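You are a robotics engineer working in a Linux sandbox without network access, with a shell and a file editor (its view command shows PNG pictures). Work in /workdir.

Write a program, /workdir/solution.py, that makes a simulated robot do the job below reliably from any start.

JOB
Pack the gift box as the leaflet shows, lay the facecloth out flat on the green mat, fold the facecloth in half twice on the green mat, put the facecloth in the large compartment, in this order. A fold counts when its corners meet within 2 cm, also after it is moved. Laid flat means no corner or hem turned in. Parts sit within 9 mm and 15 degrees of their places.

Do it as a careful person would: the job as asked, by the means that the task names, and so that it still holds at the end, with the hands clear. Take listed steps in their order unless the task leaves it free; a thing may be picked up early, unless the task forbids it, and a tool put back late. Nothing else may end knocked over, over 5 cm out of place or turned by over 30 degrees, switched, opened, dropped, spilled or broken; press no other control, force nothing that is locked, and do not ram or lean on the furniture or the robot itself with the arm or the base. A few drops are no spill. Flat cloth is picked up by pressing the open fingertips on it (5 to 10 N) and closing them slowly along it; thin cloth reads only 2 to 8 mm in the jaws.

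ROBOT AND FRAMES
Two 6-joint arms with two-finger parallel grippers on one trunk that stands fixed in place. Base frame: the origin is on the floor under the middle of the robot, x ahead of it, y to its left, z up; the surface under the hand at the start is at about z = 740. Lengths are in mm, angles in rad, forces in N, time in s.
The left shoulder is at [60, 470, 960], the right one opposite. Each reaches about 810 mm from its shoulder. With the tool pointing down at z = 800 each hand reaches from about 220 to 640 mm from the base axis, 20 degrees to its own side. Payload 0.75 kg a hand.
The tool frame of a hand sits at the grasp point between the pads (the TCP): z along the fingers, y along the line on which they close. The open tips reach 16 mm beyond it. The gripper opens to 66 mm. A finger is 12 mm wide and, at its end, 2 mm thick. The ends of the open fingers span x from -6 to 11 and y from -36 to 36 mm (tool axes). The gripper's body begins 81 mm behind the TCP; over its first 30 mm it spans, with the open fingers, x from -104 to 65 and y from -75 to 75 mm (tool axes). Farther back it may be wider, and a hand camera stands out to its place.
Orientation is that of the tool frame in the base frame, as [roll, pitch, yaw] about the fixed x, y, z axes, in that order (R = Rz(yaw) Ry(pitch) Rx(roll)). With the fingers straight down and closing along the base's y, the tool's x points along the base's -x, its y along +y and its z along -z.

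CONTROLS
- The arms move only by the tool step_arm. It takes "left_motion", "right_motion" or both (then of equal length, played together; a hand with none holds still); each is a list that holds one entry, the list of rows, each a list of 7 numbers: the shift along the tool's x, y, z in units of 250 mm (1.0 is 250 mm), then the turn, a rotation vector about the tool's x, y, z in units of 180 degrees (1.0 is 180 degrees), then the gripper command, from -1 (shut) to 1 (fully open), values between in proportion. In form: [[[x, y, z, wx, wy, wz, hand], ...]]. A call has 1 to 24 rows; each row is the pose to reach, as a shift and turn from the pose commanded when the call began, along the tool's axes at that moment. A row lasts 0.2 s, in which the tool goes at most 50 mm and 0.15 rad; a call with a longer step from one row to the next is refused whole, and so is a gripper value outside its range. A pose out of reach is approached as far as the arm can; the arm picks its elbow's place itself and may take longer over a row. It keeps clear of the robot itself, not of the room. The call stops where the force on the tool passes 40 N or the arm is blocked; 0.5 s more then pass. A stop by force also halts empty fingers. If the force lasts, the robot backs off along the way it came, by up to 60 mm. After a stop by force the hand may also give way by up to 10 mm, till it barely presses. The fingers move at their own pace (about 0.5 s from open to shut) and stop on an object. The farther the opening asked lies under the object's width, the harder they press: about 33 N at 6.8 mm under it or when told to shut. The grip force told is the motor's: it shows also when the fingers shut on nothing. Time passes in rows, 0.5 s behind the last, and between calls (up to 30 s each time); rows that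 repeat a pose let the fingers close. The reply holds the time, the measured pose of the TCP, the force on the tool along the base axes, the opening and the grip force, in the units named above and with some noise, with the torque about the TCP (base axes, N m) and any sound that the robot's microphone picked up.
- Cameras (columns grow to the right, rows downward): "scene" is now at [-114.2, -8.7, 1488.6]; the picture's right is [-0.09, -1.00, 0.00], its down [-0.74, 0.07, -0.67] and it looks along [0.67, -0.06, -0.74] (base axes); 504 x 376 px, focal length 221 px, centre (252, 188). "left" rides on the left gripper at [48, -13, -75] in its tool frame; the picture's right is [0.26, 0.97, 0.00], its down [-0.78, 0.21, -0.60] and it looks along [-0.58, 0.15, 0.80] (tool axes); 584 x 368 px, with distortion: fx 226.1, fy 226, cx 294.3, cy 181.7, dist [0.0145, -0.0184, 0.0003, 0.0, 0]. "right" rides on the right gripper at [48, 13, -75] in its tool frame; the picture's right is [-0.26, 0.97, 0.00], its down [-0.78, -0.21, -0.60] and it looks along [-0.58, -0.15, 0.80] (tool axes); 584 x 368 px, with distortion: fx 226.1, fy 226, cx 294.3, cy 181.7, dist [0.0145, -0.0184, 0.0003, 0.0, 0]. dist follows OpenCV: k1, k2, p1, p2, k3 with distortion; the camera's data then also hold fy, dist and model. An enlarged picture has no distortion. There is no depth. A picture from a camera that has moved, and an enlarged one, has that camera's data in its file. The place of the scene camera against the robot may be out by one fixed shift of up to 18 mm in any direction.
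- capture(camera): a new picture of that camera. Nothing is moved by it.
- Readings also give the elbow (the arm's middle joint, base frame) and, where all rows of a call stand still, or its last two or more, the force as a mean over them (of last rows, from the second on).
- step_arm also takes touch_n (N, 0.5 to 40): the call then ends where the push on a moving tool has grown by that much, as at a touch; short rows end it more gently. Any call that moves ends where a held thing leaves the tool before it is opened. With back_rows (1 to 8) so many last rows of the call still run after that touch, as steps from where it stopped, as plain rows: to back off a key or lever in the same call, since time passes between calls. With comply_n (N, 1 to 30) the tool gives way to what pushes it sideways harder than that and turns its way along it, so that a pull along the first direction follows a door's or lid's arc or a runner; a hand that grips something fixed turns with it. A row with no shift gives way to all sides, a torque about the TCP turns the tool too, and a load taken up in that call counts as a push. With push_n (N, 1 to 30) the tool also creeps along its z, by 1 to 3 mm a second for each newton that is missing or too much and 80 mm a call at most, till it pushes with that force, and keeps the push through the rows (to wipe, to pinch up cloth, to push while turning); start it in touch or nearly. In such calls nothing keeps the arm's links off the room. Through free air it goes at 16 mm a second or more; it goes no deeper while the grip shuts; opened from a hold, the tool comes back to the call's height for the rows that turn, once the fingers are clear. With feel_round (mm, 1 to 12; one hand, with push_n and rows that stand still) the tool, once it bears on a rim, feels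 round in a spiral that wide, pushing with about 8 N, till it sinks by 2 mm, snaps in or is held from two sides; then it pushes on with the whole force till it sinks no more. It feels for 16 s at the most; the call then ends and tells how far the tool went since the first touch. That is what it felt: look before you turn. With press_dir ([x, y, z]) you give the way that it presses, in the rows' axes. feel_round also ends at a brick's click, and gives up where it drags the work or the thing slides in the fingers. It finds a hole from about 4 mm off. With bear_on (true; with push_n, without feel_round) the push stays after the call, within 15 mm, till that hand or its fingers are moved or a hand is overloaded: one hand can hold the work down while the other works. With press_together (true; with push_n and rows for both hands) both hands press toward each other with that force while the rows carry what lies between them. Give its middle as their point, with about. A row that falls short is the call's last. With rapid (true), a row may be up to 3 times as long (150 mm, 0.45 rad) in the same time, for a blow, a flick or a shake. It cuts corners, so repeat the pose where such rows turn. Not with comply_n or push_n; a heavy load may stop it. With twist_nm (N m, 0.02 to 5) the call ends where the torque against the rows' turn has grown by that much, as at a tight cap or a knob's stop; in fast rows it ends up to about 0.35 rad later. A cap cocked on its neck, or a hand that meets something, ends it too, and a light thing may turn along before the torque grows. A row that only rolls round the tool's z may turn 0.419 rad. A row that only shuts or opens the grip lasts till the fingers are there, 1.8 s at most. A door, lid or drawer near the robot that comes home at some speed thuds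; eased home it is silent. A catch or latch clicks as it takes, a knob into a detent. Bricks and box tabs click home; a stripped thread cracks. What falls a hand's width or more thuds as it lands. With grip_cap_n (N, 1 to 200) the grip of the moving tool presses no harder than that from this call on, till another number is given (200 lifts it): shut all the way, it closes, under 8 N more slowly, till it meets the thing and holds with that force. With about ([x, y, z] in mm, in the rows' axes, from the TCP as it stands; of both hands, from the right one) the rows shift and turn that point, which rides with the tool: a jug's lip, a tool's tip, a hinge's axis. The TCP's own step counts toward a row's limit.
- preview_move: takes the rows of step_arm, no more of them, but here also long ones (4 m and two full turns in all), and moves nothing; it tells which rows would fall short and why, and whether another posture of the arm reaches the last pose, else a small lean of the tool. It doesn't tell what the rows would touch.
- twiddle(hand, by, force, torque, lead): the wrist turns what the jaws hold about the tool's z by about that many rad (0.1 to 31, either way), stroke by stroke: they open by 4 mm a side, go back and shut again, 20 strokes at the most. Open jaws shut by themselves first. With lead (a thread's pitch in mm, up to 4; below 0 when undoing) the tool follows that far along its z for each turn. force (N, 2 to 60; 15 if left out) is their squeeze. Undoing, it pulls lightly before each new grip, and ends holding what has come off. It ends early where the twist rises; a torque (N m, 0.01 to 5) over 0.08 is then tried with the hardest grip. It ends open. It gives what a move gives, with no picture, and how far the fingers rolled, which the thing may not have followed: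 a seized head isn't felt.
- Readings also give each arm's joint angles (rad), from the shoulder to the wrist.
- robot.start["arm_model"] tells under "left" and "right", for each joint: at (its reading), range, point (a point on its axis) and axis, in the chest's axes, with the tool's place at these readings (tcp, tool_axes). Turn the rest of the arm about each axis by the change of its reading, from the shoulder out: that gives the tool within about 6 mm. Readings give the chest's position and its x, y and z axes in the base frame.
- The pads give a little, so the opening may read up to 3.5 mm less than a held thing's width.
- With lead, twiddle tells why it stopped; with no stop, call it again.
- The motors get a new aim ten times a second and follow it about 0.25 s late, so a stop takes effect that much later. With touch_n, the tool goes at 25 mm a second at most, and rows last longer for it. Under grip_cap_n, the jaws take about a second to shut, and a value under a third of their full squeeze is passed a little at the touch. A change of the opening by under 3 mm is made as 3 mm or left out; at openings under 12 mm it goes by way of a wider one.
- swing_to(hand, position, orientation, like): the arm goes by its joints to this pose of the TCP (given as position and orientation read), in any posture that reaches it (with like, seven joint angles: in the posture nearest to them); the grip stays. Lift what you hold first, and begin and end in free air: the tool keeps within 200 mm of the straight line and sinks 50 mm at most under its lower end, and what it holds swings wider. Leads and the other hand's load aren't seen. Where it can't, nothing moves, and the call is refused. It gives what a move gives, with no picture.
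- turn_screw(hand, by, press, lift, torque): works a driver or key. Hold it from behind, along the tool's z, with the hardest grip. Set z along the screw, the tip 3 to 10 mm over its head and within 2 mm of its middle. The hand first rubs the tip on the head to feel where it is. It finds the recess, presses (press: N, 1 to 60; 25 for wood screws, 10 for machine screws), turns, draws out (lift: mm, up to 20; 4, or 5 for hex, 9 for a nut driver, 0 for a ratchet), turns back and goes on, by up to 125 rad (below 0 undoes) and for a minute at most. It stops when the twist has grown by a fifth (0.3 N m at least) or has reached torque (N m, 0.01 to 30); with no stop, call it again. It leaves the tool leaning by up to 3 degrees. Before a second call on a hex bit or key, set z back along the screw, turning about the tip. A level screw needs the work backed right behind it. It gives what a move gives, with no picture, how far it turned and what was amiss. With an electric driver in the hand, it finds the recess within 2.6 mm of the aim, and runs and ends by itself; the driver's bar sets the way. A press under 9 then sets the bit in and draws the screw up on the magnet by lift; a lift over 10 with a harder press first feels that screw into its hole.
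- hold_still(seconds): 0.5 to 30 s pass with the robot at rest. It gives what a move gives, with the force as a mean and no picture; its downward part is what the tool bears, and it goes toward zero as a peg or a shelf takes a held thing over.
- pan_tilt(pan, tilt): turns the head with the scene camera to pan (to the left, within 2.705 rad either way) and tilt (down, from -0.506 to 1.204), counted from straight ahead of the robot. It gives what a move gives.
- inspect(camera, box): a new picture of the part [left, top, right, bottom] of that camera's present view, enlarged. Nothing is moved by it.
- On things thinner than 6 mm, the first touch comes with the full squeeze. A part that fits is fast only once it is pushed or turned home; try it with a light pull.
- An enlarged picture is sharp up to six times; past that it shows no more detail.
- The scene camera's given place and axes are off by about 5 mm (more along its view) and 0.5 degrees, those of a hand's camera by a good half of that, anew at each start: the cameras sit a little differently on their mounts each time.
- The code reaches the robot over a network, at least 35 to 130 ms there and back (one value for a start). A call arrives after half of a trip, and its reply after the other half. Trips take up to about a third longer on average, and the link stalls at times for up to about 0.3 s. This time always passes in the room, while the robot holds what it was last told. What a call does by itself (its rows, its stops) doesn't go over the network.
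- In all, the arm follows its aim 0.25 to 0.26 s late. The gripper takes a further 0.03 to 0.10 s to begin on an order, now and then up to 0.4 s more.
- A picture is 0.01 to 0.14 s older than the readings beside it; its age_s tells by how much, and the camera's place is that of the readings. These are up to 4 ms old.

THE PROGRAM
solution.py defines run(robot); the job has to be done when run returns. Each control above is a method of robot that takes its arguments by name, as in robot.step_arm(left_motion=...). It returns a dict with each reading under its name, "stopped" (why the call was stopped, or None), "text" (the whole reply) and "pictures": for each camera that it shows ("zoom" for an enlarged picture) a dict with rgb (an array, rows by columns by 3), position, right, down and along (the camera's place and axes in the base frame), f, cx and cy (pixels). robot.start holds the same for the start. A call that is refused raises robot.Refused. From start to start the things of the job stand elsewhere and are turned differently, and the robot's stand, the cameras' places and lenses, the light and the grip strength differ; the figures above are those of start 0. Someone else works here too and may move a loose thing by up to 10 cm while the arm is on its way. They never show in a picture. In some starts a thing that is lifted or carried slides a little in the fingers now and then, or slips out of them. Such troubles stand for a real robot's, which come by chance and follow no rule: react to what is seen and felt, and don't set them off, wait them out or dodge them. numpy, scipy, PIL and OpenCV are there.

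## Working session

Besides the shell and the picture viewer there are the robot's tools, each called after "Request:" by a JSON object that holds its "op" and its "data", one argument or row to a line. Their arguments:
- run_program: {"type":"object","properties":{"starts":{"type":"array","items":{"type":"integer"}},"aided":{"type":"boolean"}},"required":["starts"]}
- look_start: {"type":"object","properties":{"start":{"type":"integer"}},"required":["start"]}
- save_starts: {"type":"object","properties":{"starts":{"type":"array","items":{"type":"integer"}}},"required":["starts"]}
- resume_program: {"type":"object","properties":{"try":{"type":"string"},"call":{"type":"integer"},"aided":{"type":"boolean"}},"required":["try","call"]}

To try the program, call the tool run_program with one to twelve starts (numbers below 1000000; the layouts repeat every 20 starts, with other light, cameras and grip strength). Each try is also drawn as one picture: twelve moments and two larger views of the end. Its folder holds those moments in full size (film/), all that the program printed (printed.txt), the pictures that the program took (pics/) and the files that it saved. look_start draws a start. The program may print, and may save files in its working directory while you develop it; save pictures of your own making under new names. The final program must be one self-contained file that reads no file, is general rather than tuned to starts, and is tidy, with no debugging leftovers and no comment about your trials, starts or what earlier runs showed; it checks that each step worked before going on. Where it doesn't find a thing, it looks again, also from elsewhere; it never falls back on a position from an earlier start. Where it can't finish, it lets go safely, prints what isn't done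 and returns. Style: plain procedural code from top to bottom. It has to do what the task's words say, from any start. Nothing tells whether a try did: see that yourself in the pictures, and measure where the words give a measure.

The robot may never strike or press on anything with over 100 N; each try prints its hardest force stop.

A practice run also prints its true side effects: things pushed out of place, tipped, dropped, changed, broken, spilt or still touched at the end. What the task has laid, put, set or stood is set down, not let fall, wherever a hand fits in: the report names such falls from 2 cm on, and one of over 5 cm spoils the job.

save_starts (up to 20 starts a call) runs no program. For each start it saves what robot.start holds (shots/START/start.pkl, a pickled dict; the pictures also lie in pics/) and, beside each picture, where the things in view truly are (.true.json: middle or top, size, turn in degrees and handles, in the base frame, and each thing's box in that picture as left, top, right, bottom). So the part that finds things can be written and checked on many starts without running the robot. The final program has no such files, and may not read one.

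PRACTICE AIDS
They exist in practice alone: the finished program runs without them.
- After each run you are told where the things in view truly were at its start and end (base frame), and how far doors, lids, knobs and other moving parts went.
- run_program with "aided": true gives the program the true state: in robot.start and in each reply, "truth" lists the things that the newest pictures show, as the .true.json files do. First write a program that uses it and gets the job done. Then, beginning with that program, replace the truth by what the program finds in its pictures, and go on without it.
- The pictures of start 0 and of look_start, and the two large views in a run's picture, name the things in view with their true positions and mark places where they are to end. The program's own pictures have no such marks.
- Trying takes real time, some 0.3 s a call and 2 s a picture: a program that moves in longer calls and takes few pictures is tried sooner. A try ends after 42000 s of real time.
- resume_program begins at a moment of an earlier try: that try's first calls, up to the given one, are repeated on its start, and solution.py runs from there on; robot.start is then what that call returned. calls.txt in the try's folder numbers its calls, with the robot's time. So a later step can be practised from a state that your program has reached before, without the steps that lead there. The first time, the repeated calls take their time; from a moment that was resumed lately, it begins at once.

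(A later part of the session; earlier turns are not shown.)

View /workdir/v/a.png

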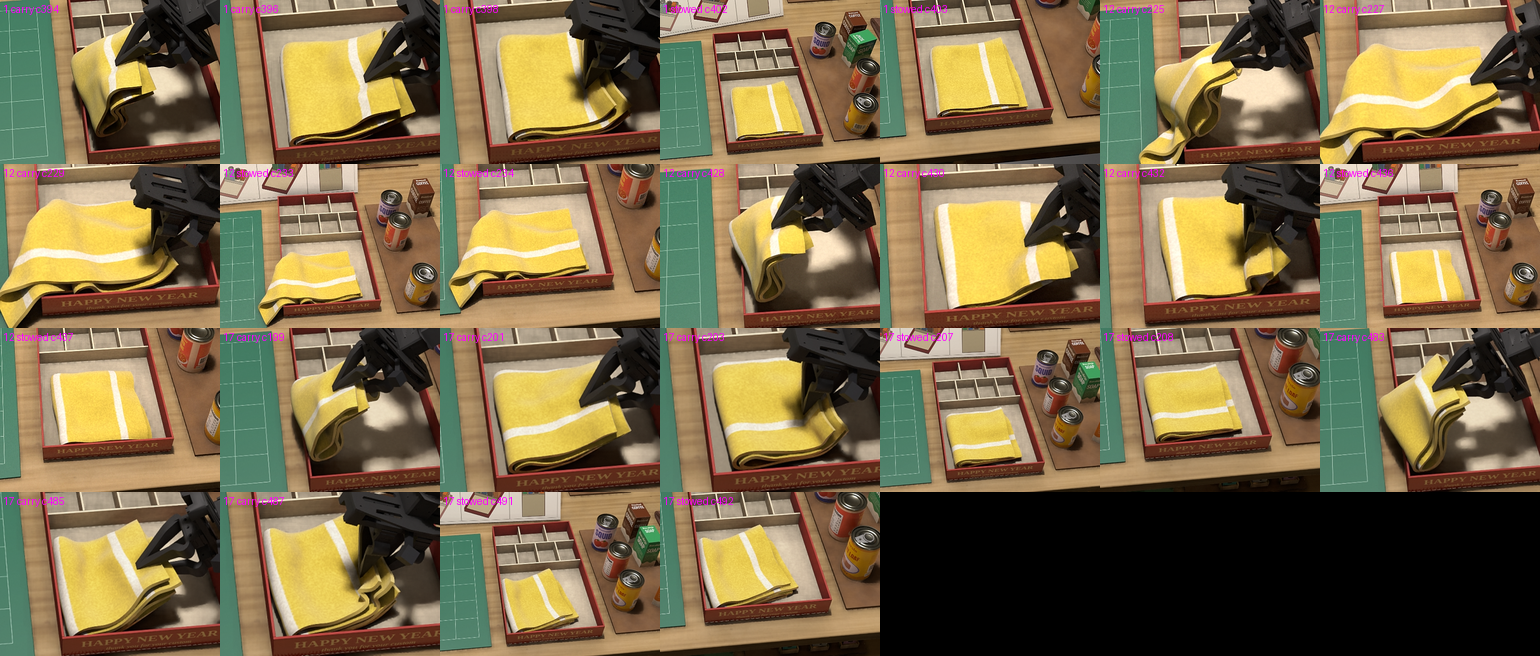

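```bash
cd /workdir; cat dev/final.sh; wc -l dev/m*.py
```

```text
#!/bin/bash
# build the final program: modules without the lines marked #D
cd /workdir; cat dev/m[0-9]_*.py | grep -v '#D$' > ${1:-solution.py}; python3 -m py_compile ${1:-solution.py} && wc -l ${1:-solution.py}; grep -nE "\blog\(|H\[|H\.get|snap\(|ckpt" ${1:-solution.py} | grep -v 'np\.log'
   320 dev/m0_core.py
   214 dev/m1_vision.py
   249 dev/m2_calib.py
   305 dev/m3_goodsee.py
   227 dev/m4_goods.py
   299 dev/m5_clothsee.py
   602 dev/m6_cloth.py
    25 dev/m7_run.py
    12 dev/mont.py
  2253 total
```

```bash
cd /workdir; cat dev/m0_core.py dev/m7_run.py
```

```text
"""Pack the gift box, then flatten the facecloth, fold it twice and put it in the box.

Lengths are in mm, in a frame in which the table top lies at z = TABLE.  A hand pose is
[x, y, z, yaw, lean_x, lean_y] (degrees): the tool points down, is turned by yaw about the
vertical, and its fingers then lean toward (lean_x, lean_y).
"""
import itertools

import cv2
import numpy as np
from scipy import ndimage
from scipy.spatial import distance
from scipy.spatial.transform import Rotation

TABLE = 740.0
TIP = 16.0                                  # the fingertips reach this far beyond the TCP
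FINGER = [(16, (-6, 6), 2), (-20, (-9, 13), 17), (-50, (-13, 20), 34), (-68, (-14, 20), 40)]   # z, x span, thickness
ROW_SHIFT, ROW_TURN = 49.0, 0.145             # the most that one row may do
HANDS = ('left', 'right')
MIRROR = {'left': -1.0, 'right': 1.0}       # sense of the waist and roll joints
JOINTS = [0, 1, 3, 4, 5, 6]                 # the readings that belong to real joints
PARK = {'left': [250, 480, 1080, 0, 0, 0], 'right': [230, -600, 1080, 0, 0, 0]}
DOWN = np.diag([-1.0, 1.0, -1.0])
UP = np.array([0.0, 0.0, 1.0])

S = {}                                      # the robot, and all that has been measured


# ---------------------------------------------------------------- geometry

def vec(*values):
    return np.array(values, float)


def norm(v):
    return float(np.linalg.norm(v))


def unit(v):
    v = np.asarray(v, float)
    return v / (np.linalg.norm(v, axis=-1, keepdims=True) + 1e-12)


def rot(rotation_vector):
    return cv2.Rodrigues(np.asarray(rotation_vector, float))[0]


def rotvec(matrix):
    return cv2.Rodrigues(np.ascontiguousarray(matrix[:3, :3]))[0].ravel()


def rot_y(angle):
    c, s = np.cos(angle), np.sin(angle)
    return np.array([[c, 0, s], [0, 1, 0], [-s, 0, c]])


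def rot_z(angle):
    c, s = np.cos(angle), np.sin(angle)
    return np.array([[c, -s, 0], [s, c, 0], [0, 0, 1]])


def frame(rotation, position):
    matrix = np.eye(4)
    matrix[:3, :3], matrix[:3, 3] = rotation, position
    return matrix


def flat_frame(x, y, z, yaw):
    return frame(rot_z(np.radians(yaw)), (x, y, z))


def carry(matrix, points):
    return np.asarray(points, float) @ matrix[:3, :3].T + matrix[:3, 3]


def wrap(degrees, period=360.0):
    return (degrees + period / 2) % period - period / 2


def bearing(v):
    return float(np.degrees(np.arctan2(v[1], v[0])))


def heading(degrees):
    return vec(np.cos(np.radians(degrees)), np.sin(np.radians(degrees)), 0)


def pose_at(point, yaw=0.0, lean=0.0, toward=None):
    """A hand pose whose fingers lean toward the bearing `toward` (the yaw, if not given)."""
    return np.r_[point, yaw, lean * heading(yaw if toward is None else toward)[:2]]


def shifted(pose, shift):
    return np.r_[pose[:3] + np.asarray(shift, float), pose[3:]]


def pose_frame(pose):
    lean = rot(np.radians([pose[5], -pose[4], 0]))
    return frame(lean @ rot_z(np.radians(pose[3])) @ DOWN, pose[:3])


def frame_pose(hand, matrix):
    """The hand pose of a tool frame, with the yaw on the branch that the wrist can turn to."""
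    fingers = matrix[:3, 2]
    lean = np.degrees(np.arccos(np.clip(-fingers[2], -1, 1))) * unit(fingers[:2])
    yaw = bearing(-(rot(np.radians([lean[1], -lean[0], 0])).T @ matrix[:3, 0]))
    outward = bearing(matrix[:3, 3] - S['shoulder'][hand])
    return np.r_[matrix[:3, 3], outward + wrap(yaw - outward), lean]


# ---------------------------------------------------------------- the arms

def model_tool(hand, q):
    """The tool frame that the robot itself reckons from the joint angles q."""
    upper, bend, fore, palm = S['links']
    waist = rot_z(MIRROR[hand] * q[0])
    forearm = waist @ rot_y(q[1] + q[2])
    tool = forearm @ rot_z(MIRROR[hand] * q[3]) @ rot_y(q[4]) @ rot_z(MIRROR[hand] * q[5])
    wrist = S['shoulder'][hand] + upper * (waist @ rot_y(q[1] + bend))[:, 2] + fore * forearm[:, 2]
    return frame(tool, wrist + palm * tool[:, 2])


def model_joints(hand, tool):
    """The inverse of model_tool, or None where the arm is too short."""
    upper, bend, fore, palm = S['links']
    wrist = tool[:3, 3] - palm * tool[:3, 2] - S['shoulder'][hand]
    span = norm(wrist)
    if span > upper + fore - 0.5:
        return None
    waist = np.arctan2(wrist[1], wrist[0])
    lift = np.arccos(wrist[2] / span) - np.arccos((upper ** 2 + span ** 2 - fore ** 2) / (2 * upper * span))
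    elbow = np.arccos((span ** 2 - upper ** 2 - fore ** 2) / (2 * upper * fore))
    rest = (rot_z(waist) @ rot_y(lift + elbow)).T @ tool[:3, :3]
    roll, spin = np.arctan2(rest[1, 2], rest[0, 2]), np.arctan2(rest[2, 1], -rest[2, 0])
    side = MIRROR[hand]
    return vec(side * waist, lift - bend, elbow + bend, side * roll, np.arccos(np.clip(rest[2, 2], -1, 1)), side * spin)


def true_tool(hand, q, errors=None):
    """Where the tool truly is, given the arm's calibrated joint offsets and mounting."""
    errors = S['errors'][hand] if errors is None else errors
    return arm_mount(hand, errors) @ model_tool(hand, q + errors[:6])


def arm_mount(hand, errors):
    lean = rot([errors[9], errors[10], 0])
    return frame(lean, S['shoulder'][hand] - lean @ S['shoulder'][hand] + errors[6:9])


def joints_for(hand, pose):
    """The joint readings at which the tool truly stands at this pose, or None."""
    errors = S['errors'][hand]
    q = model_joints(hand, np.linalg.inv(arm_mount(hand, errors)) @ pose_frame(pose))
    return None if q is None else q - errors[:6]


def reachable(hand, pose):
    """Whether the pose keeps the arm short of full stretch, of its joint limits and of a straight wrist."""
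    q = joints_for(hand, pose)
    if q is None or abs(pose[3] - bearing(pose[:3] - S['shoulder'][hand])) > 175:
        return False
    low, high = S['limits'][hand]
    return bool(np.all(q > low + 0.1) and np.all(q < high - 0.035) and q[2] > 0.5 and q[4] > 0.2)


def read_tool(hand):
    roll, pitch, yaw = S['reply'][hand + '_orientation']
    return frame(rot_z(yaw) @ rot_y(pitch) @ rot([roll, 0, 0]), S['reply'][hand + '_position'])


def read_joints(hand):
    q = model_joints(hand, read_tool(hand))
    return np.array(S['reply'][hand + '_joint angles'])[JOINTS] if q is None else q


def tool_now(hand):
    return true_tool(hand, read_joints(hand))


def opening(hand):
    return S['reply'][hand + '_grip_width']


def joint_lead(hand, q):
    """How far the command must run ahead of each soft joint to make up for sag and friction."""
    upper, bend, fore, palm = S['links']
    elbow_arm = (fore * np.sin(q[1] + q[2]) + palm / 2 * np.sin(q[1] + q[2] + q[4])) / 1000
    shoulder_arm = elbow_arm + upper * np.sin(q[1] + bend) / 1000
    sag = vec(0, 2 - 44 * shoulder_arm, -36 * elbow_arm, 0, 0, 0)
    friction = vec(4.5, 1 + 25 * shoulder_arm, 10, 3.5, 3.5, 5.5)
    return (sag + friction * S['sliding'][hand]) / 1000 + S['trim'][hand]


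def start_robot(robot):
    model = robot.start['arm_model']
    points, at = np.array(model['left']['point']), model['left']['at']
    upper = points[3] - points[1]
    S.update(robot=robot, reply=robot.start, scene_error=np.zeros(6))
    S['links'] = (norm(upper), np.arccos(upper[2] / norm(upper)) - at[1],
                  norm(points[5] - points[3]), norm(model['left']['tcp'] - points[5]))
    for key in ('shoulder', 'limits', 'errors', 'trim', 'sliding', 'command', 'unsure', 'aim', 'width', 'camera', 'whole',
                'mat_tint', 'skin', 'body', 'goods'):
        S[key] = {}
    for hand in HANDS:
        S['shoulder'][hand] = np.add(model[hand]['point'][1], robot.start['chest position'])
        S['limits'][hand] = np.array(model[hand]['range'])[JOINTS].T
        S['errors'][hand], S['trim'][hand], S['sliding'][hand] = np.zeros(17), np.zeros(6), np.zeros(6)
        S['command'][hand], S['unsure'][hand], S['width'][hand] = read_tool(hand), True, 66.0
        S['aim'][hand] = frame_pose(hand, tool_now(hand))
        S['camera'][hand] = np.linalg.inv(read_tool(hand)) @ told_camera(robot.start['pictures'][hand])
        S['skin'][hand] = np.concatenate(body_parts(hand))


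def pin_command(hand):
    """Rows are relative to the commanded pose, which a stop leaves in doubt: command it outright."""
    q = read_joints(hand)
    S['trim'][hand] = np.zeros(6)
    tool = model_tool(hand, q + joint_lead(hand, q))
    angles = [np.arctan2(tool[2, 1], tool[2, 2]), -np.arcsin(tool[2, 0]), np.arctan2(tool[1, 0], tool[0, 0])]
    try:
        S['reply'] = S['robot'].swing_to(hand=hand, position=tool[:3, 3].tolist(), orientation=np.array(angles).tolist(),
                                         like=S['reply'][hand + '_joint angles'])
    except S['robot'].Refused:
        return
    S['command'][hand], S['unsure'][hand] = tool, bool(S['reply']['stopped'])


def command_frames(hand, poses):
    """The tool frames to command so that the arm truly passes through these poses."""
    frames, last = [S['command'][hand]], read_joints(hand)
    for pose in poses:
        while (q := joints_for(hand, pose)) is None:
            pose = shifted(pose, 3 * unit(S['shoulder'][hand] - pose[:3]))
        S['sliding'][hand] = np.clip(S['sliding'][hand] + (q - last) / 0.001, -1, 1)
        step = np.linalg.inv(frames[-1]) @ model_tool(hand, q + joint_lead(hand, q))
        share = 1 / max(1, norm(step[:3, 3]) / ROW_SHIFT, norm(rotvec(step)) / ROW_TURN)
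        frames.append(frames[-1] @ frame(rot(share * rotvec(step)), share * step[:3, 3]))
        last = q
    return frames[1:]


def send(frames, widths, **options):
    """One step_arm call through a tool frame and an opening per row.  True if nothing stopped it."""
    for hand in frames:
        steps = [np.linalg.inv(S['command'][hand]) @ tool for tool in frames[hand]]
        rows = np.round([[*step[:3, 3] / 250, *rotvec(step) / np.pi, width / 33 - 1] for step, width in zip(steps, widths[hand])], 6)
        options[hand + '_motion'] = [rows.tolist()]
    S['reply'] = S['robot'].step_arm(**options)
    for hand in frames:
        S['command'][hand], S['width'][hand] = frames[hand][-1], widths[hand][-1]
        if S['reply']['stopped'] or 'push_n' in options or norm(read_tool(hand)[:3, 3] - frames[hand][-1][:3, 3]) > 60:
            S['command'][hand], S['aim'][hand] = read_tool(hand), frame_pose(hand, tool_now(hand))
            S['unsure'][hand] = True
    return not S['reply']['stopped']


def play(paths, widths, **options):
    """One call through a hand pose and an opening per row."""
    frames = {hand: command_frames(hand, poses) for hand, poses in paths.items()}
    S['aim'].update({hand: poses[-1] for hand, poses in paths.items()})
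    return send(frames, widths, **options)


def move(routes, widths=None, step=30.0, turn=6.0, rest=0, **options):
    """Take the hands together along straight legs through their waypoints (one or a list each).

    `step` and `turn` are the most that a row may do; `widths` are the openings to reach meanwhile.
    """
    routes = {hand: np.atleast_2d(np.array(route, float)) for hand, route in routes.items()}
    for hand in routes:
        if S['unsure'][hand] and S['aim'][hand][2] > TABLE + 190:
            pin_command(hand)
    paths = {hand: [S['aim'][hand]] for hand in routes}
    for leg in range(max(map(len, routes.values()))):
        spans = {hand: route[min(leg, len(route) - 1)] - paths[hand][-1] for hand, route in routes.items()}
        rows = int(np.ceil(max(max(norm(d[:3]) / step, norm(d[3:]) / turn, 0.5) for d in spans.values())))
        for hand, span in spans.items():
            paths[hand] += [paths[hand][-1] + span * (row + 1) / rows for row in range(rows)]
    jaws = {hand: np.linspace(S['width'][hand], (widths or {}).get(hand, S['width'][hand]), len(path)) for hand, path in paths.items()}
    paths = {hand: path[1:] + path[-1:] * rest for hand, path in paths.items()}
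    jaws = {hand: [*jaw[1:], *[jaw[-1]] * rest] for hand, jaw in jaws.items()}
    total = len(next(iter(paths.values())))
    for rows in np.array_split(np.arange(total), int(np.ceil(total / 24))):
        part = slice(rows[0], rows[-1] + 1)
        if not play({h: paths[h][part] for h in paths}, {h: jaws[h][part] for h in paths}, **options):
            return False
    return True


def go(hand, route, width=None, **options):
    return move({hand: route}, None if width is None else {hand: width}, **options)


def settle(*hands, within=1.0, tries=3):
    """Correct hands in free air until they stand within so many mm of their aims."""
    for attempt in range(tries + 1):
        late = []
        for hand in hands:
            gap = np.linalg.inv(tool_now(hand)) @ pose_frame(S['aim'][hand])
            S['trim'][hand] += np.clip(joints_for(hand, S['aim'][hand]) - read_joints(hand), -0.03, 0.03) * abs(S['sliding'][hand])
            if max(norm(gap[:3, 3]), 80 * norm(rotvec(gap))) > within:
                late.append(hand)
        if not late or attempt == tries:
            return
        move({hand: S['aim'][hand] for hand in hands})


def set_jaws(widths, rows=1, **options):
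    """Open or shut hands where they stand, over so many rows."""
    jaws = {hand: [*np.linspace(S['width'][hand], width, rows + 1)[1:], width] for hand, width in widths.items()}
    return send({hand: [S['command'][hand]] * (rows + 1) for hand in widths}, jaws, **options)


def park(*hands):
    """Raise the hands, then take them out of the head camera's view of the table."""
    routes = {}
    for hand in hands:
        lift = max(0, TABLE + 230 - S['aim'][hand][2])
        routes[hand] = [within_reach(hand, shifted(S['aim'][hand], share * lift * UP)) for share in (0.4, 1)] + [PARK[hand]]
    move(routes)


# ---------------------------------------------------------------- the job

def let_go_safely():
    """Lower whatever the hands still hold until it rests, let go of it, and take them away."""
    if S['width']['right'] < 5 and opening('right') > 25:
        go('right', shifted(S['aim']['right'], (TABLE + 25 - S['aim']['right'][2]) * UP), step=8, touch_n=10)
        let_good_go(opening('right'))
    put_down()


def run(robot):
    start_robot(robot)
    undone = ['packing the gift box', 'laying the facecloth flat', 'folding it twice', 'putting it in the large compartment']
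    try:
        calibrate()
        pack_goods()
        del undone[0]
        while not fold_and_stow(flatten_cloth()):
            print('The corners of the facecloth do not meet, so it is laid out and folded anew.')
        print('Done: the gift box is packed, and the facecloth lies in it, folded twice.')
    except (RuntimeError, robot.Refused) as trouble:
        print(f'Not done: {", ".join(undone)}. Reason: {trouble}.')
        let_go_safely()
```

```bash
cd /workdir; sed -n 1,310p dev/m6_cloth.py
```

```text
# ---------------------------------------------------------------- handling the cloth

CLOTH_GRIP = 18.0                           # N
NARROW = 208.0                              # hands that hold a hem any nearer together may touch
PATIENCE = 6000.0                           # s; the cloth is not taken up anew after this time
CORNERS_MEET = 18.0                         # 20 mm, less what a measurement may be out


def tips_now(hand):
    return carry(tool_now(hand), (0, 0, TIP))


def tips_pose(point, yaw, lean):
    """The hand pose with the fingertips at this point; `lean` is a level vector in degrees."""
    pose = np.r_[point, yaw, lean[:2]]
    return shifted(pose, -TIP * pose_frame(pose)[:3, 2])


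def outward(hand, point):
    return unit((point[:3] - S['shoulder'][hand]) * (1, 1, 0))


def has_room(hand, pose):
    """Whether the fingers and the gripper's body, which is a cross seen from them, keep off the box, the goods and the other hand."""
    skin, other = S['skin'][hand], HANDS[hand == 'left']
    points = carry(pose_frame(pose), np.r_[skin[(abs(skin[:, 0]) < 50) | (abs(skin[:, 1]) < 40)], finger_skin(44)])
    return clearance(points) > 8 and distance.cdist(points, carry(tool_now(other), S['skin'][other])).min() > 35


def hold_pose(hand, point, yaw, lean=(0, 0, 0)):
    """A pose with the fingertips at this point, or near it, that leans outward as far as the arm's reach calls for."""
    for extra in sorted(range(-30, 85, 2), key=abs):
        pose = tips_pose(point, yaw, lean + extra * outward(hand, point))
        if reachable(hand, pose):
            return pose
    out = outward(hand, point)
    return within_reach(hand, tips_pose(point, bearing(out) + np.clip(wrap(yaw - bearing(out)), -120, 120), 40 * out))


def pinch_pose(hand, point, across):
    """A pose with both fingertips down at the point, closing at right angles to the bearing `across` if it can; or None."""
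    out, options = bearing(outward(hand, point)), []
    for half_turn, swerve, lean in itertools.product((0, 180), (0, -10, 10, -20, 20, -30, 30, -45, 45, -60, 60), range(-30, 46, 3)):
        yaw = out + wrap(across + half_turn + swerve - out)
        options.append((2 * abs(swerve) + abs(lean) + abs(yaw - out) / 6, yaw, lean))
    for _, yaw, lean in sorted(options):
        pose = tips_pose(point + 6 * abs(np.sin(np.radians(lean))) * UP, yaw, lean * heading(yaw))
        if all(reachable(hand, shifted(pose, z * UP)) and has_room(hand, shifted(pose, z * UP)) for z in (-6, 60)):
            return pose
    return None


def holds_cloth(hand):
    return opening(hand) > 0.8 and S['reply'][hand + '_finger_force'] > 2.5


def squeeze(*hands):
    """Jaws that have stopped on soft folds may press only lightly; under a cap on the grip they follow the cloth as it gives."""
    set_jaws({hand: 0 for hand in hands}, grip_cap_n=CLOTH_GRIP)


def slipped():
    return 'left the tool' in (S['reply']['stopped'] or '')


def gather(hand):
    """Shut the fingers slowly along the cloth on which they press."""
    for _ in range(6):
        S['width'][hand] = opening(hand)
        if set_jaws({hand: 0}, 1 + int(opening(hand) / 8)) or not slipped():
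            break
    return not S['reply']['stopped']


def pinch(poses, height, width=34.0, lift=30.0):
    """Press open fingertips on cloth that lies so high over the poses, shut them slowly and lift a little."""
    def raised(by):
        return {hand: within_reach(hand, shifted(pose, by * UP)) for hand, pose in poses.items()}

    if any(pose is None for pose in poses.values()):
        return False
    if not move_hands([raised(height + 100), raised(height + 35)], widths={hand: width for hand in poses}, step=40, turn=7.5):
        return False
    settle(*poses, within=2, tries=1)
    for depth in (3, 6, 9):
        if not move_hands([raised(height + 5), raised(-depth)], step=12, grip_cap_n=200) or not all(map(gather, poses)):
            return False
        squeeze(*poses)
        log('pinch', depth, [(opening(h), S['reply'][h + '_finger_force'], S['reply'][h + '_ft_force'][2], round(float(tips_now(h)[2] - MAT_TOP), 1)) for h in poses])  #D
        for _ in range(2):
            move_hands([raised(lift)], widths={hand: 0 for hand in poses}, step=12)
        poses = {hand: pose for hand, pose in poses.items() if not holds_cloth(hand)}
        if not poses:
            return True
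        width = min(width + 8, 66)
        set_jaws({hand: width for hand in poses})
    return False


def grip_pose(hand, point, body):
    """The pose for a pinch whose ridge runs toward the bearing `body`; remembers that way in the hand."""
    pose = pinch_pose(hand, point, body)
    S['body'][hand] = 0.0 if pose is None else wrap(body - pose[3])
    return pose


def yaw_for(hand, body_bearing, point):
    """The yaw at which the held cloth leaves the fingers toward this bearing, within the wrist's range."""
    out = bearing(outward(hand, point))
    return out + np.clip(wrap(body_bearing - S['body'][hand] - out), -140, 140)


def side_pose(point, back):
    """The right hand level, camera below, pointing to the left at this point from so far back."""
    return pose_at(point - (0, back, 0), 75, 90, 90)


def block(middle, half_x, half_y, below, above):
    return np.array([middle + (x, y, z) for x in (-half_x, half_x) for y in (-half_y, half_y) for z in (-below, above)])


def lowest_point(near):
    """The lowest tip of the hanging cloth and the way up from it, from three pictures of the right hand."""
    sights = []
    for aside in (-45, 45, 0):
        go('right', side_pose(near + (aside, 0, 10), 175), 66, rest=2)
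        view = look('right')
        rows, columns = np.nonzero(cloth_mask(view, block(near, 130, 110, 45, 220)))
        if len(rows) < 200:
            return None, None
        lines = sight_lines(view, np.c_[columns, rows])
        sights.append((view['frame'][:3, 3], unit(lines[np.argsort(lines[:, 2] / lines[:, 1])[:6]].mean(axis=0))))
    across = np.concatenate([np.eye(3) - np.outer(line, line) for _, line in sights])
    aims = np.concatenate([eye - line * (line @ eye) for eye, line in sights])
    tip = np.linalg.lstsq(across, aims, rcond=None)[0]
    eye = sights[-1][0]
    spokes = eye + lines * (tip[1] - eye[1]) / lines[:, 1:2] - tip
    ring = spokes[abs(np.linalg.norm(spokes, axis=1) - 24) < 5]
    log('tip', tip, 'residual', norm(across @ tip - aims), 'ring', len(ring))  #D
    if norm(across @ tip - aims) > 5 or len(ring) < 20:
        return tip, None
    return tip, unit(ring.mean(axis=0))


def take_lowest_corner():
    """The left hand lifts the cloth clear, and the right one takes the corner that hangs lowest."""
    near = vec(S['box'][0] - 95, S['mat'][1] - 90, TABLE + 150)
    rise, top = tips_now('left') * (1, 1, 0) + (MAT_TOP + 200) * UP, near + (0, 25, 370)
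    go('left', [hold_pose('left', rise, S['aim']['left'][3]), hold_pose('left', top, yaw_for('left', -90, top))], step=35)
    go('right', [pose_at(near + vec(0, -230, 110), 60, 30, 90), pose_at(near + vec(0, -195, 40), 75, 80, 90)], 66, step=40, turn=7.5)
    reaches = itertools.cycle((6, 20, 34))
    for _ in range(8):
        tip, inward = lowest_point(near) if holds_cloth('left') else (None, None)
        if tip is None:
            return False
        if np.any(abs(tip - near - (0, 0, 15)) > (38, 55, 30)):
            top += np.clip(near - tip, -60, 60)
            go('left', hold_pose('left', top, S['aim']['left'][3]), step=15, rest=8)
        elif inward is not None:
            grip = tip + 20 * inward
            go('right', side_pose(grip, 90))
            settle('right', within=2, tries=1)
            go('right', side_pose(grip, -next(reaches)), step=15, rest=1, grip_cap_n=200)
            set_jaws({'right': 0}, 3)
            squeeze('right')
            log('grab', opening('right'), S['reply']['right_finger_force'])  #D
            if holds_cloth('right'):
                S['body']['right'] = 0.0
                return holds_cloth('left')
            go('right', side_pose(grip, 100), 66)
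    return False


def pair_poses(left_tips, right_tips, line, splay=0.0):
    """Both hands' poses for holding the cloth, which runs from the right one toward the bearing `line`.

    `splay` turns the hands toward the cloth where it trails on the right of that line.
    """
    holds = zip(HANDS, (left_tips, right_tips), (line + 180 + splay, line - splay))
    return {hand: hold_pose(hand, point, yaw_for(hand, body, point)) for hand, point, body in holds}


def move_hands(path, **options):
    """Take the hands through a list of poses for each of them."""
    return move({hand: [poses[hand] for poses in path] for hand in path[0]}, **options)


def move_pair(path, **options):
    """True if both hands went through these poses and still hold the cloth."""
    return move_hands(path, **options) and all(map(holds_cloth, path[0]))


def tent_poses(x, z, span, splay=0, left_rise=0):
    right = on_mat(-130, -130, MAT_TOP + z) + x * heading(-10)
    return pair_poses(right + np.sqrt(span ** 2 - left_rise ** 2) * heading(80) + left_rise * UP, right, 80, splay)


def lay_tent():
    """Stretch the cloth between two opposite corners and drag it down, so that a third corner trails away from the robot."""
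    span = hands_apart()
    start = tent_poses(100, 300, 0.93 * span)
    move_pair([{hand: (S['aim'][hand] + start[hand]) / 2 for hand in HANDS}, start], step=25, turn=5)
    span = stretch(lambda span: tent_poses(100, 300, span), span)
    if not move_pair([tent_poses(165, 225, span)], step=20, rest=3):
        return False
    snap('tent', [tips_now('left'), tips_now('right'), on_mat(100, 50)], 60)  #D
    return move_pair([tent_poses(150, 175, span), tent_poses(50, 85, span, 10), tent_poses(0, 60, span, 20, -50)], step=18)


def hands_apart():
    return norm(tips_now('left') - tips_now('right'))


def stretch(poses_at, span):
    """Part the hands from this span until the cloth holds them back; returns the span that keeps it taut."""
    while span < 400 and move_pair([poses_at(span)], step=10, rest=1) and span - hands_apart() < 7:
        span += 18
    log('stretch', span, hands_apart())  #D
    return hands_apart() + 5


def sheet_poses(x, z, span):
    """Both hands across the mat, `span` apart; x and z are one value for both, or the left hand's and the right one's."""
    x, z = np.broadcast_to(x, 2), np.broadcast_to(z, 2)
    half = np.sqrt(span ** 2 - np.ptp(x) ** 2 - np.ptp(z) ** 2) / 2
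    return pair_poses(on_mat(x[0], half - 4, MAT_TOP + z[0]), on_mat(x[1], -half - 4, MAT_TOP + z[1]), 90 + S['mat'][2])


def far_corners():
    """How far ahead on the mat the far hem ends on the left and on the right."""
    H['ftag'] = 'held'  #D
    outline = seen_from('mat', np.insert(flat_view()['outline'], 2, MAT_TOP, axis=1))
    H['ftag'] = 'flat'  #D
    left, right = (outline[abs(outline[:, 1] - y) < 20, 0].max(initial=0) for y in (85, -85))
    return (left + right) / 2 + vec(0.7, -0.7) * (left - right)


def lay_square():
    """Stretch the cloth between two neighbouring corners and drag it down toward the robot, till its far hem lands in place."""
    span, hanging = np.clip(hands_apart(), NARROW, 230), vec(270, 258)
    start = sheet_poses(0, 305, span)
    move_pair([{hand: (S['aim'][hand] + start[hand]) / 2 for hand in HANDS}, start], step=25, turn=5)
    span = stretch(lambda span: sheet_poses(0, 305, span), span + 15)
    for attempt in range(4):
        if span < NARROW or not move_pair([sheet_poses(x, hanging + 32, span) for x in (60, 140)], step=20, rest=4):
            return
        snap('sheet', [tips_now('left'), tips_now('right'), on_mat(130, 0)], 60)  #D
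        path = [(137, hanging + 16), (123, hanging - 2), (77, hanging - 32), (100 - hanging / 2, hanging / 2), (143 - hanging, 38), (127 - hanging, 13)]
        if not move_pair([sheet_poses(x, z, span) for x, z in path], step=18):
            return
        short = 127 - far_corners()
        log('LAY', attempt, hanging, 'short', short)  #D
        if abs(short).max() < 14 or attempt == 3 or short.max() > 110:
            return
        move_pair([sheet_poses(x, z, span) for x, z in ((-90, 90), (-20, 220))], step=25)
        hanging = np.clip(hanging - 0.85 * short, 190, 280)


def tips_aim(hand):
    return carry(pose_frame(S['aim'][hand]), (0, 0, TIP))


def let_go(*hands):
    """Open those of the hands that are shut, draw them back along their fingers, and raise them."""
    back = {hand: shifted(S['aim'][hand], -28 * pose_frame(S['aim'][hand])[:3, 2]) for hand in hands if S['width'][hand] < 5}
    if back:
        set_jaws({hand: 30 for hand in back}, 2)
        move({hand: [pose, within_reach(hand, shifted(pose, 90 * UP))] for hand, pose in back.items()}, step=20)


def put_down():
    """Lower whatever the hands still hold onto the mat, let go of it, and take them away."""
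    holding = [hand for hand in HANDS if S['width'][hand] < 5 and holds_cloth(hand)]
    height = max([tips_aim(hand)[2] - MAT_TOP for hand in holding], default=0)
    if height > 45 and len(holding) == 2 and hands_apart() > NARROW:
        move_pair([sheet_poses(x, z, min(hands_apart(), 240)) for x, z in ((80, 250), (-110, 15))], step=20)
    elif height > 45:
        hand, other = holding[-1], HANDS[holding[-1] == 'left']
        let_go(other)
        park(other)
        stops = [(20, -30, min(height, 340)), (-110, -100 * MIRROR[hand], 12)][int(height < 120):]
        go(hand, [hold_pose(hand, on_mat(x, y, MAT_TOP + z), S['aim'][hand][3]) for x, y, z in stops], step=20)
    let_go(*HANDS)
    park(*HANDS)


def corner_pose(cloth, corner):
    """The left hand's pose for pinching a corner: along a hem where it lies flat, else along the line to the cloth's middle."""
    if corner['doubt'] < 4 and corner['angle'] > 72:
        hem = max(corner['sides'], key=lambda side: abs(side @ outward('left', corner['tip'])))
        return grip_pose('left', corner['tip'] + 28 * corner['inward'], bearing(hem))
    inward = unit(cloth['middle'] - corner['tip'])
    return grip_pose('left', corner['tip'] + (26 if corner['doubt'] < 4 else 18) * inward, bearing(inward))


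def pinch_corner(skip):
    """The left hand pinches the corner of the lying cloth that promises best, or a later one."""
    def rank(corner):
        spot = corner['tip'] + 26 * corner['inward']
        awkward = seen_from('mat', spot)[:2].min() < 15 - MAT_HALF or spot[0] < 250
        return awkward, corner['doubt'] if cloth['area'] > 0.5 * SIDE ** 2 else -norm(corner['tip'] - cloth['middle'])

    cloth = survey_cloth()
    corners = [corner for corner in sorted(cloth['corners'], key=rank)[:4] if corner_pose(cloth, corner) is not None]
    return any(pinch({'left': corner_pose(cloth, corner)}, corner['height']) for corner in (corners * 12)[skip:skip + 1])


def pinch_apex():
```

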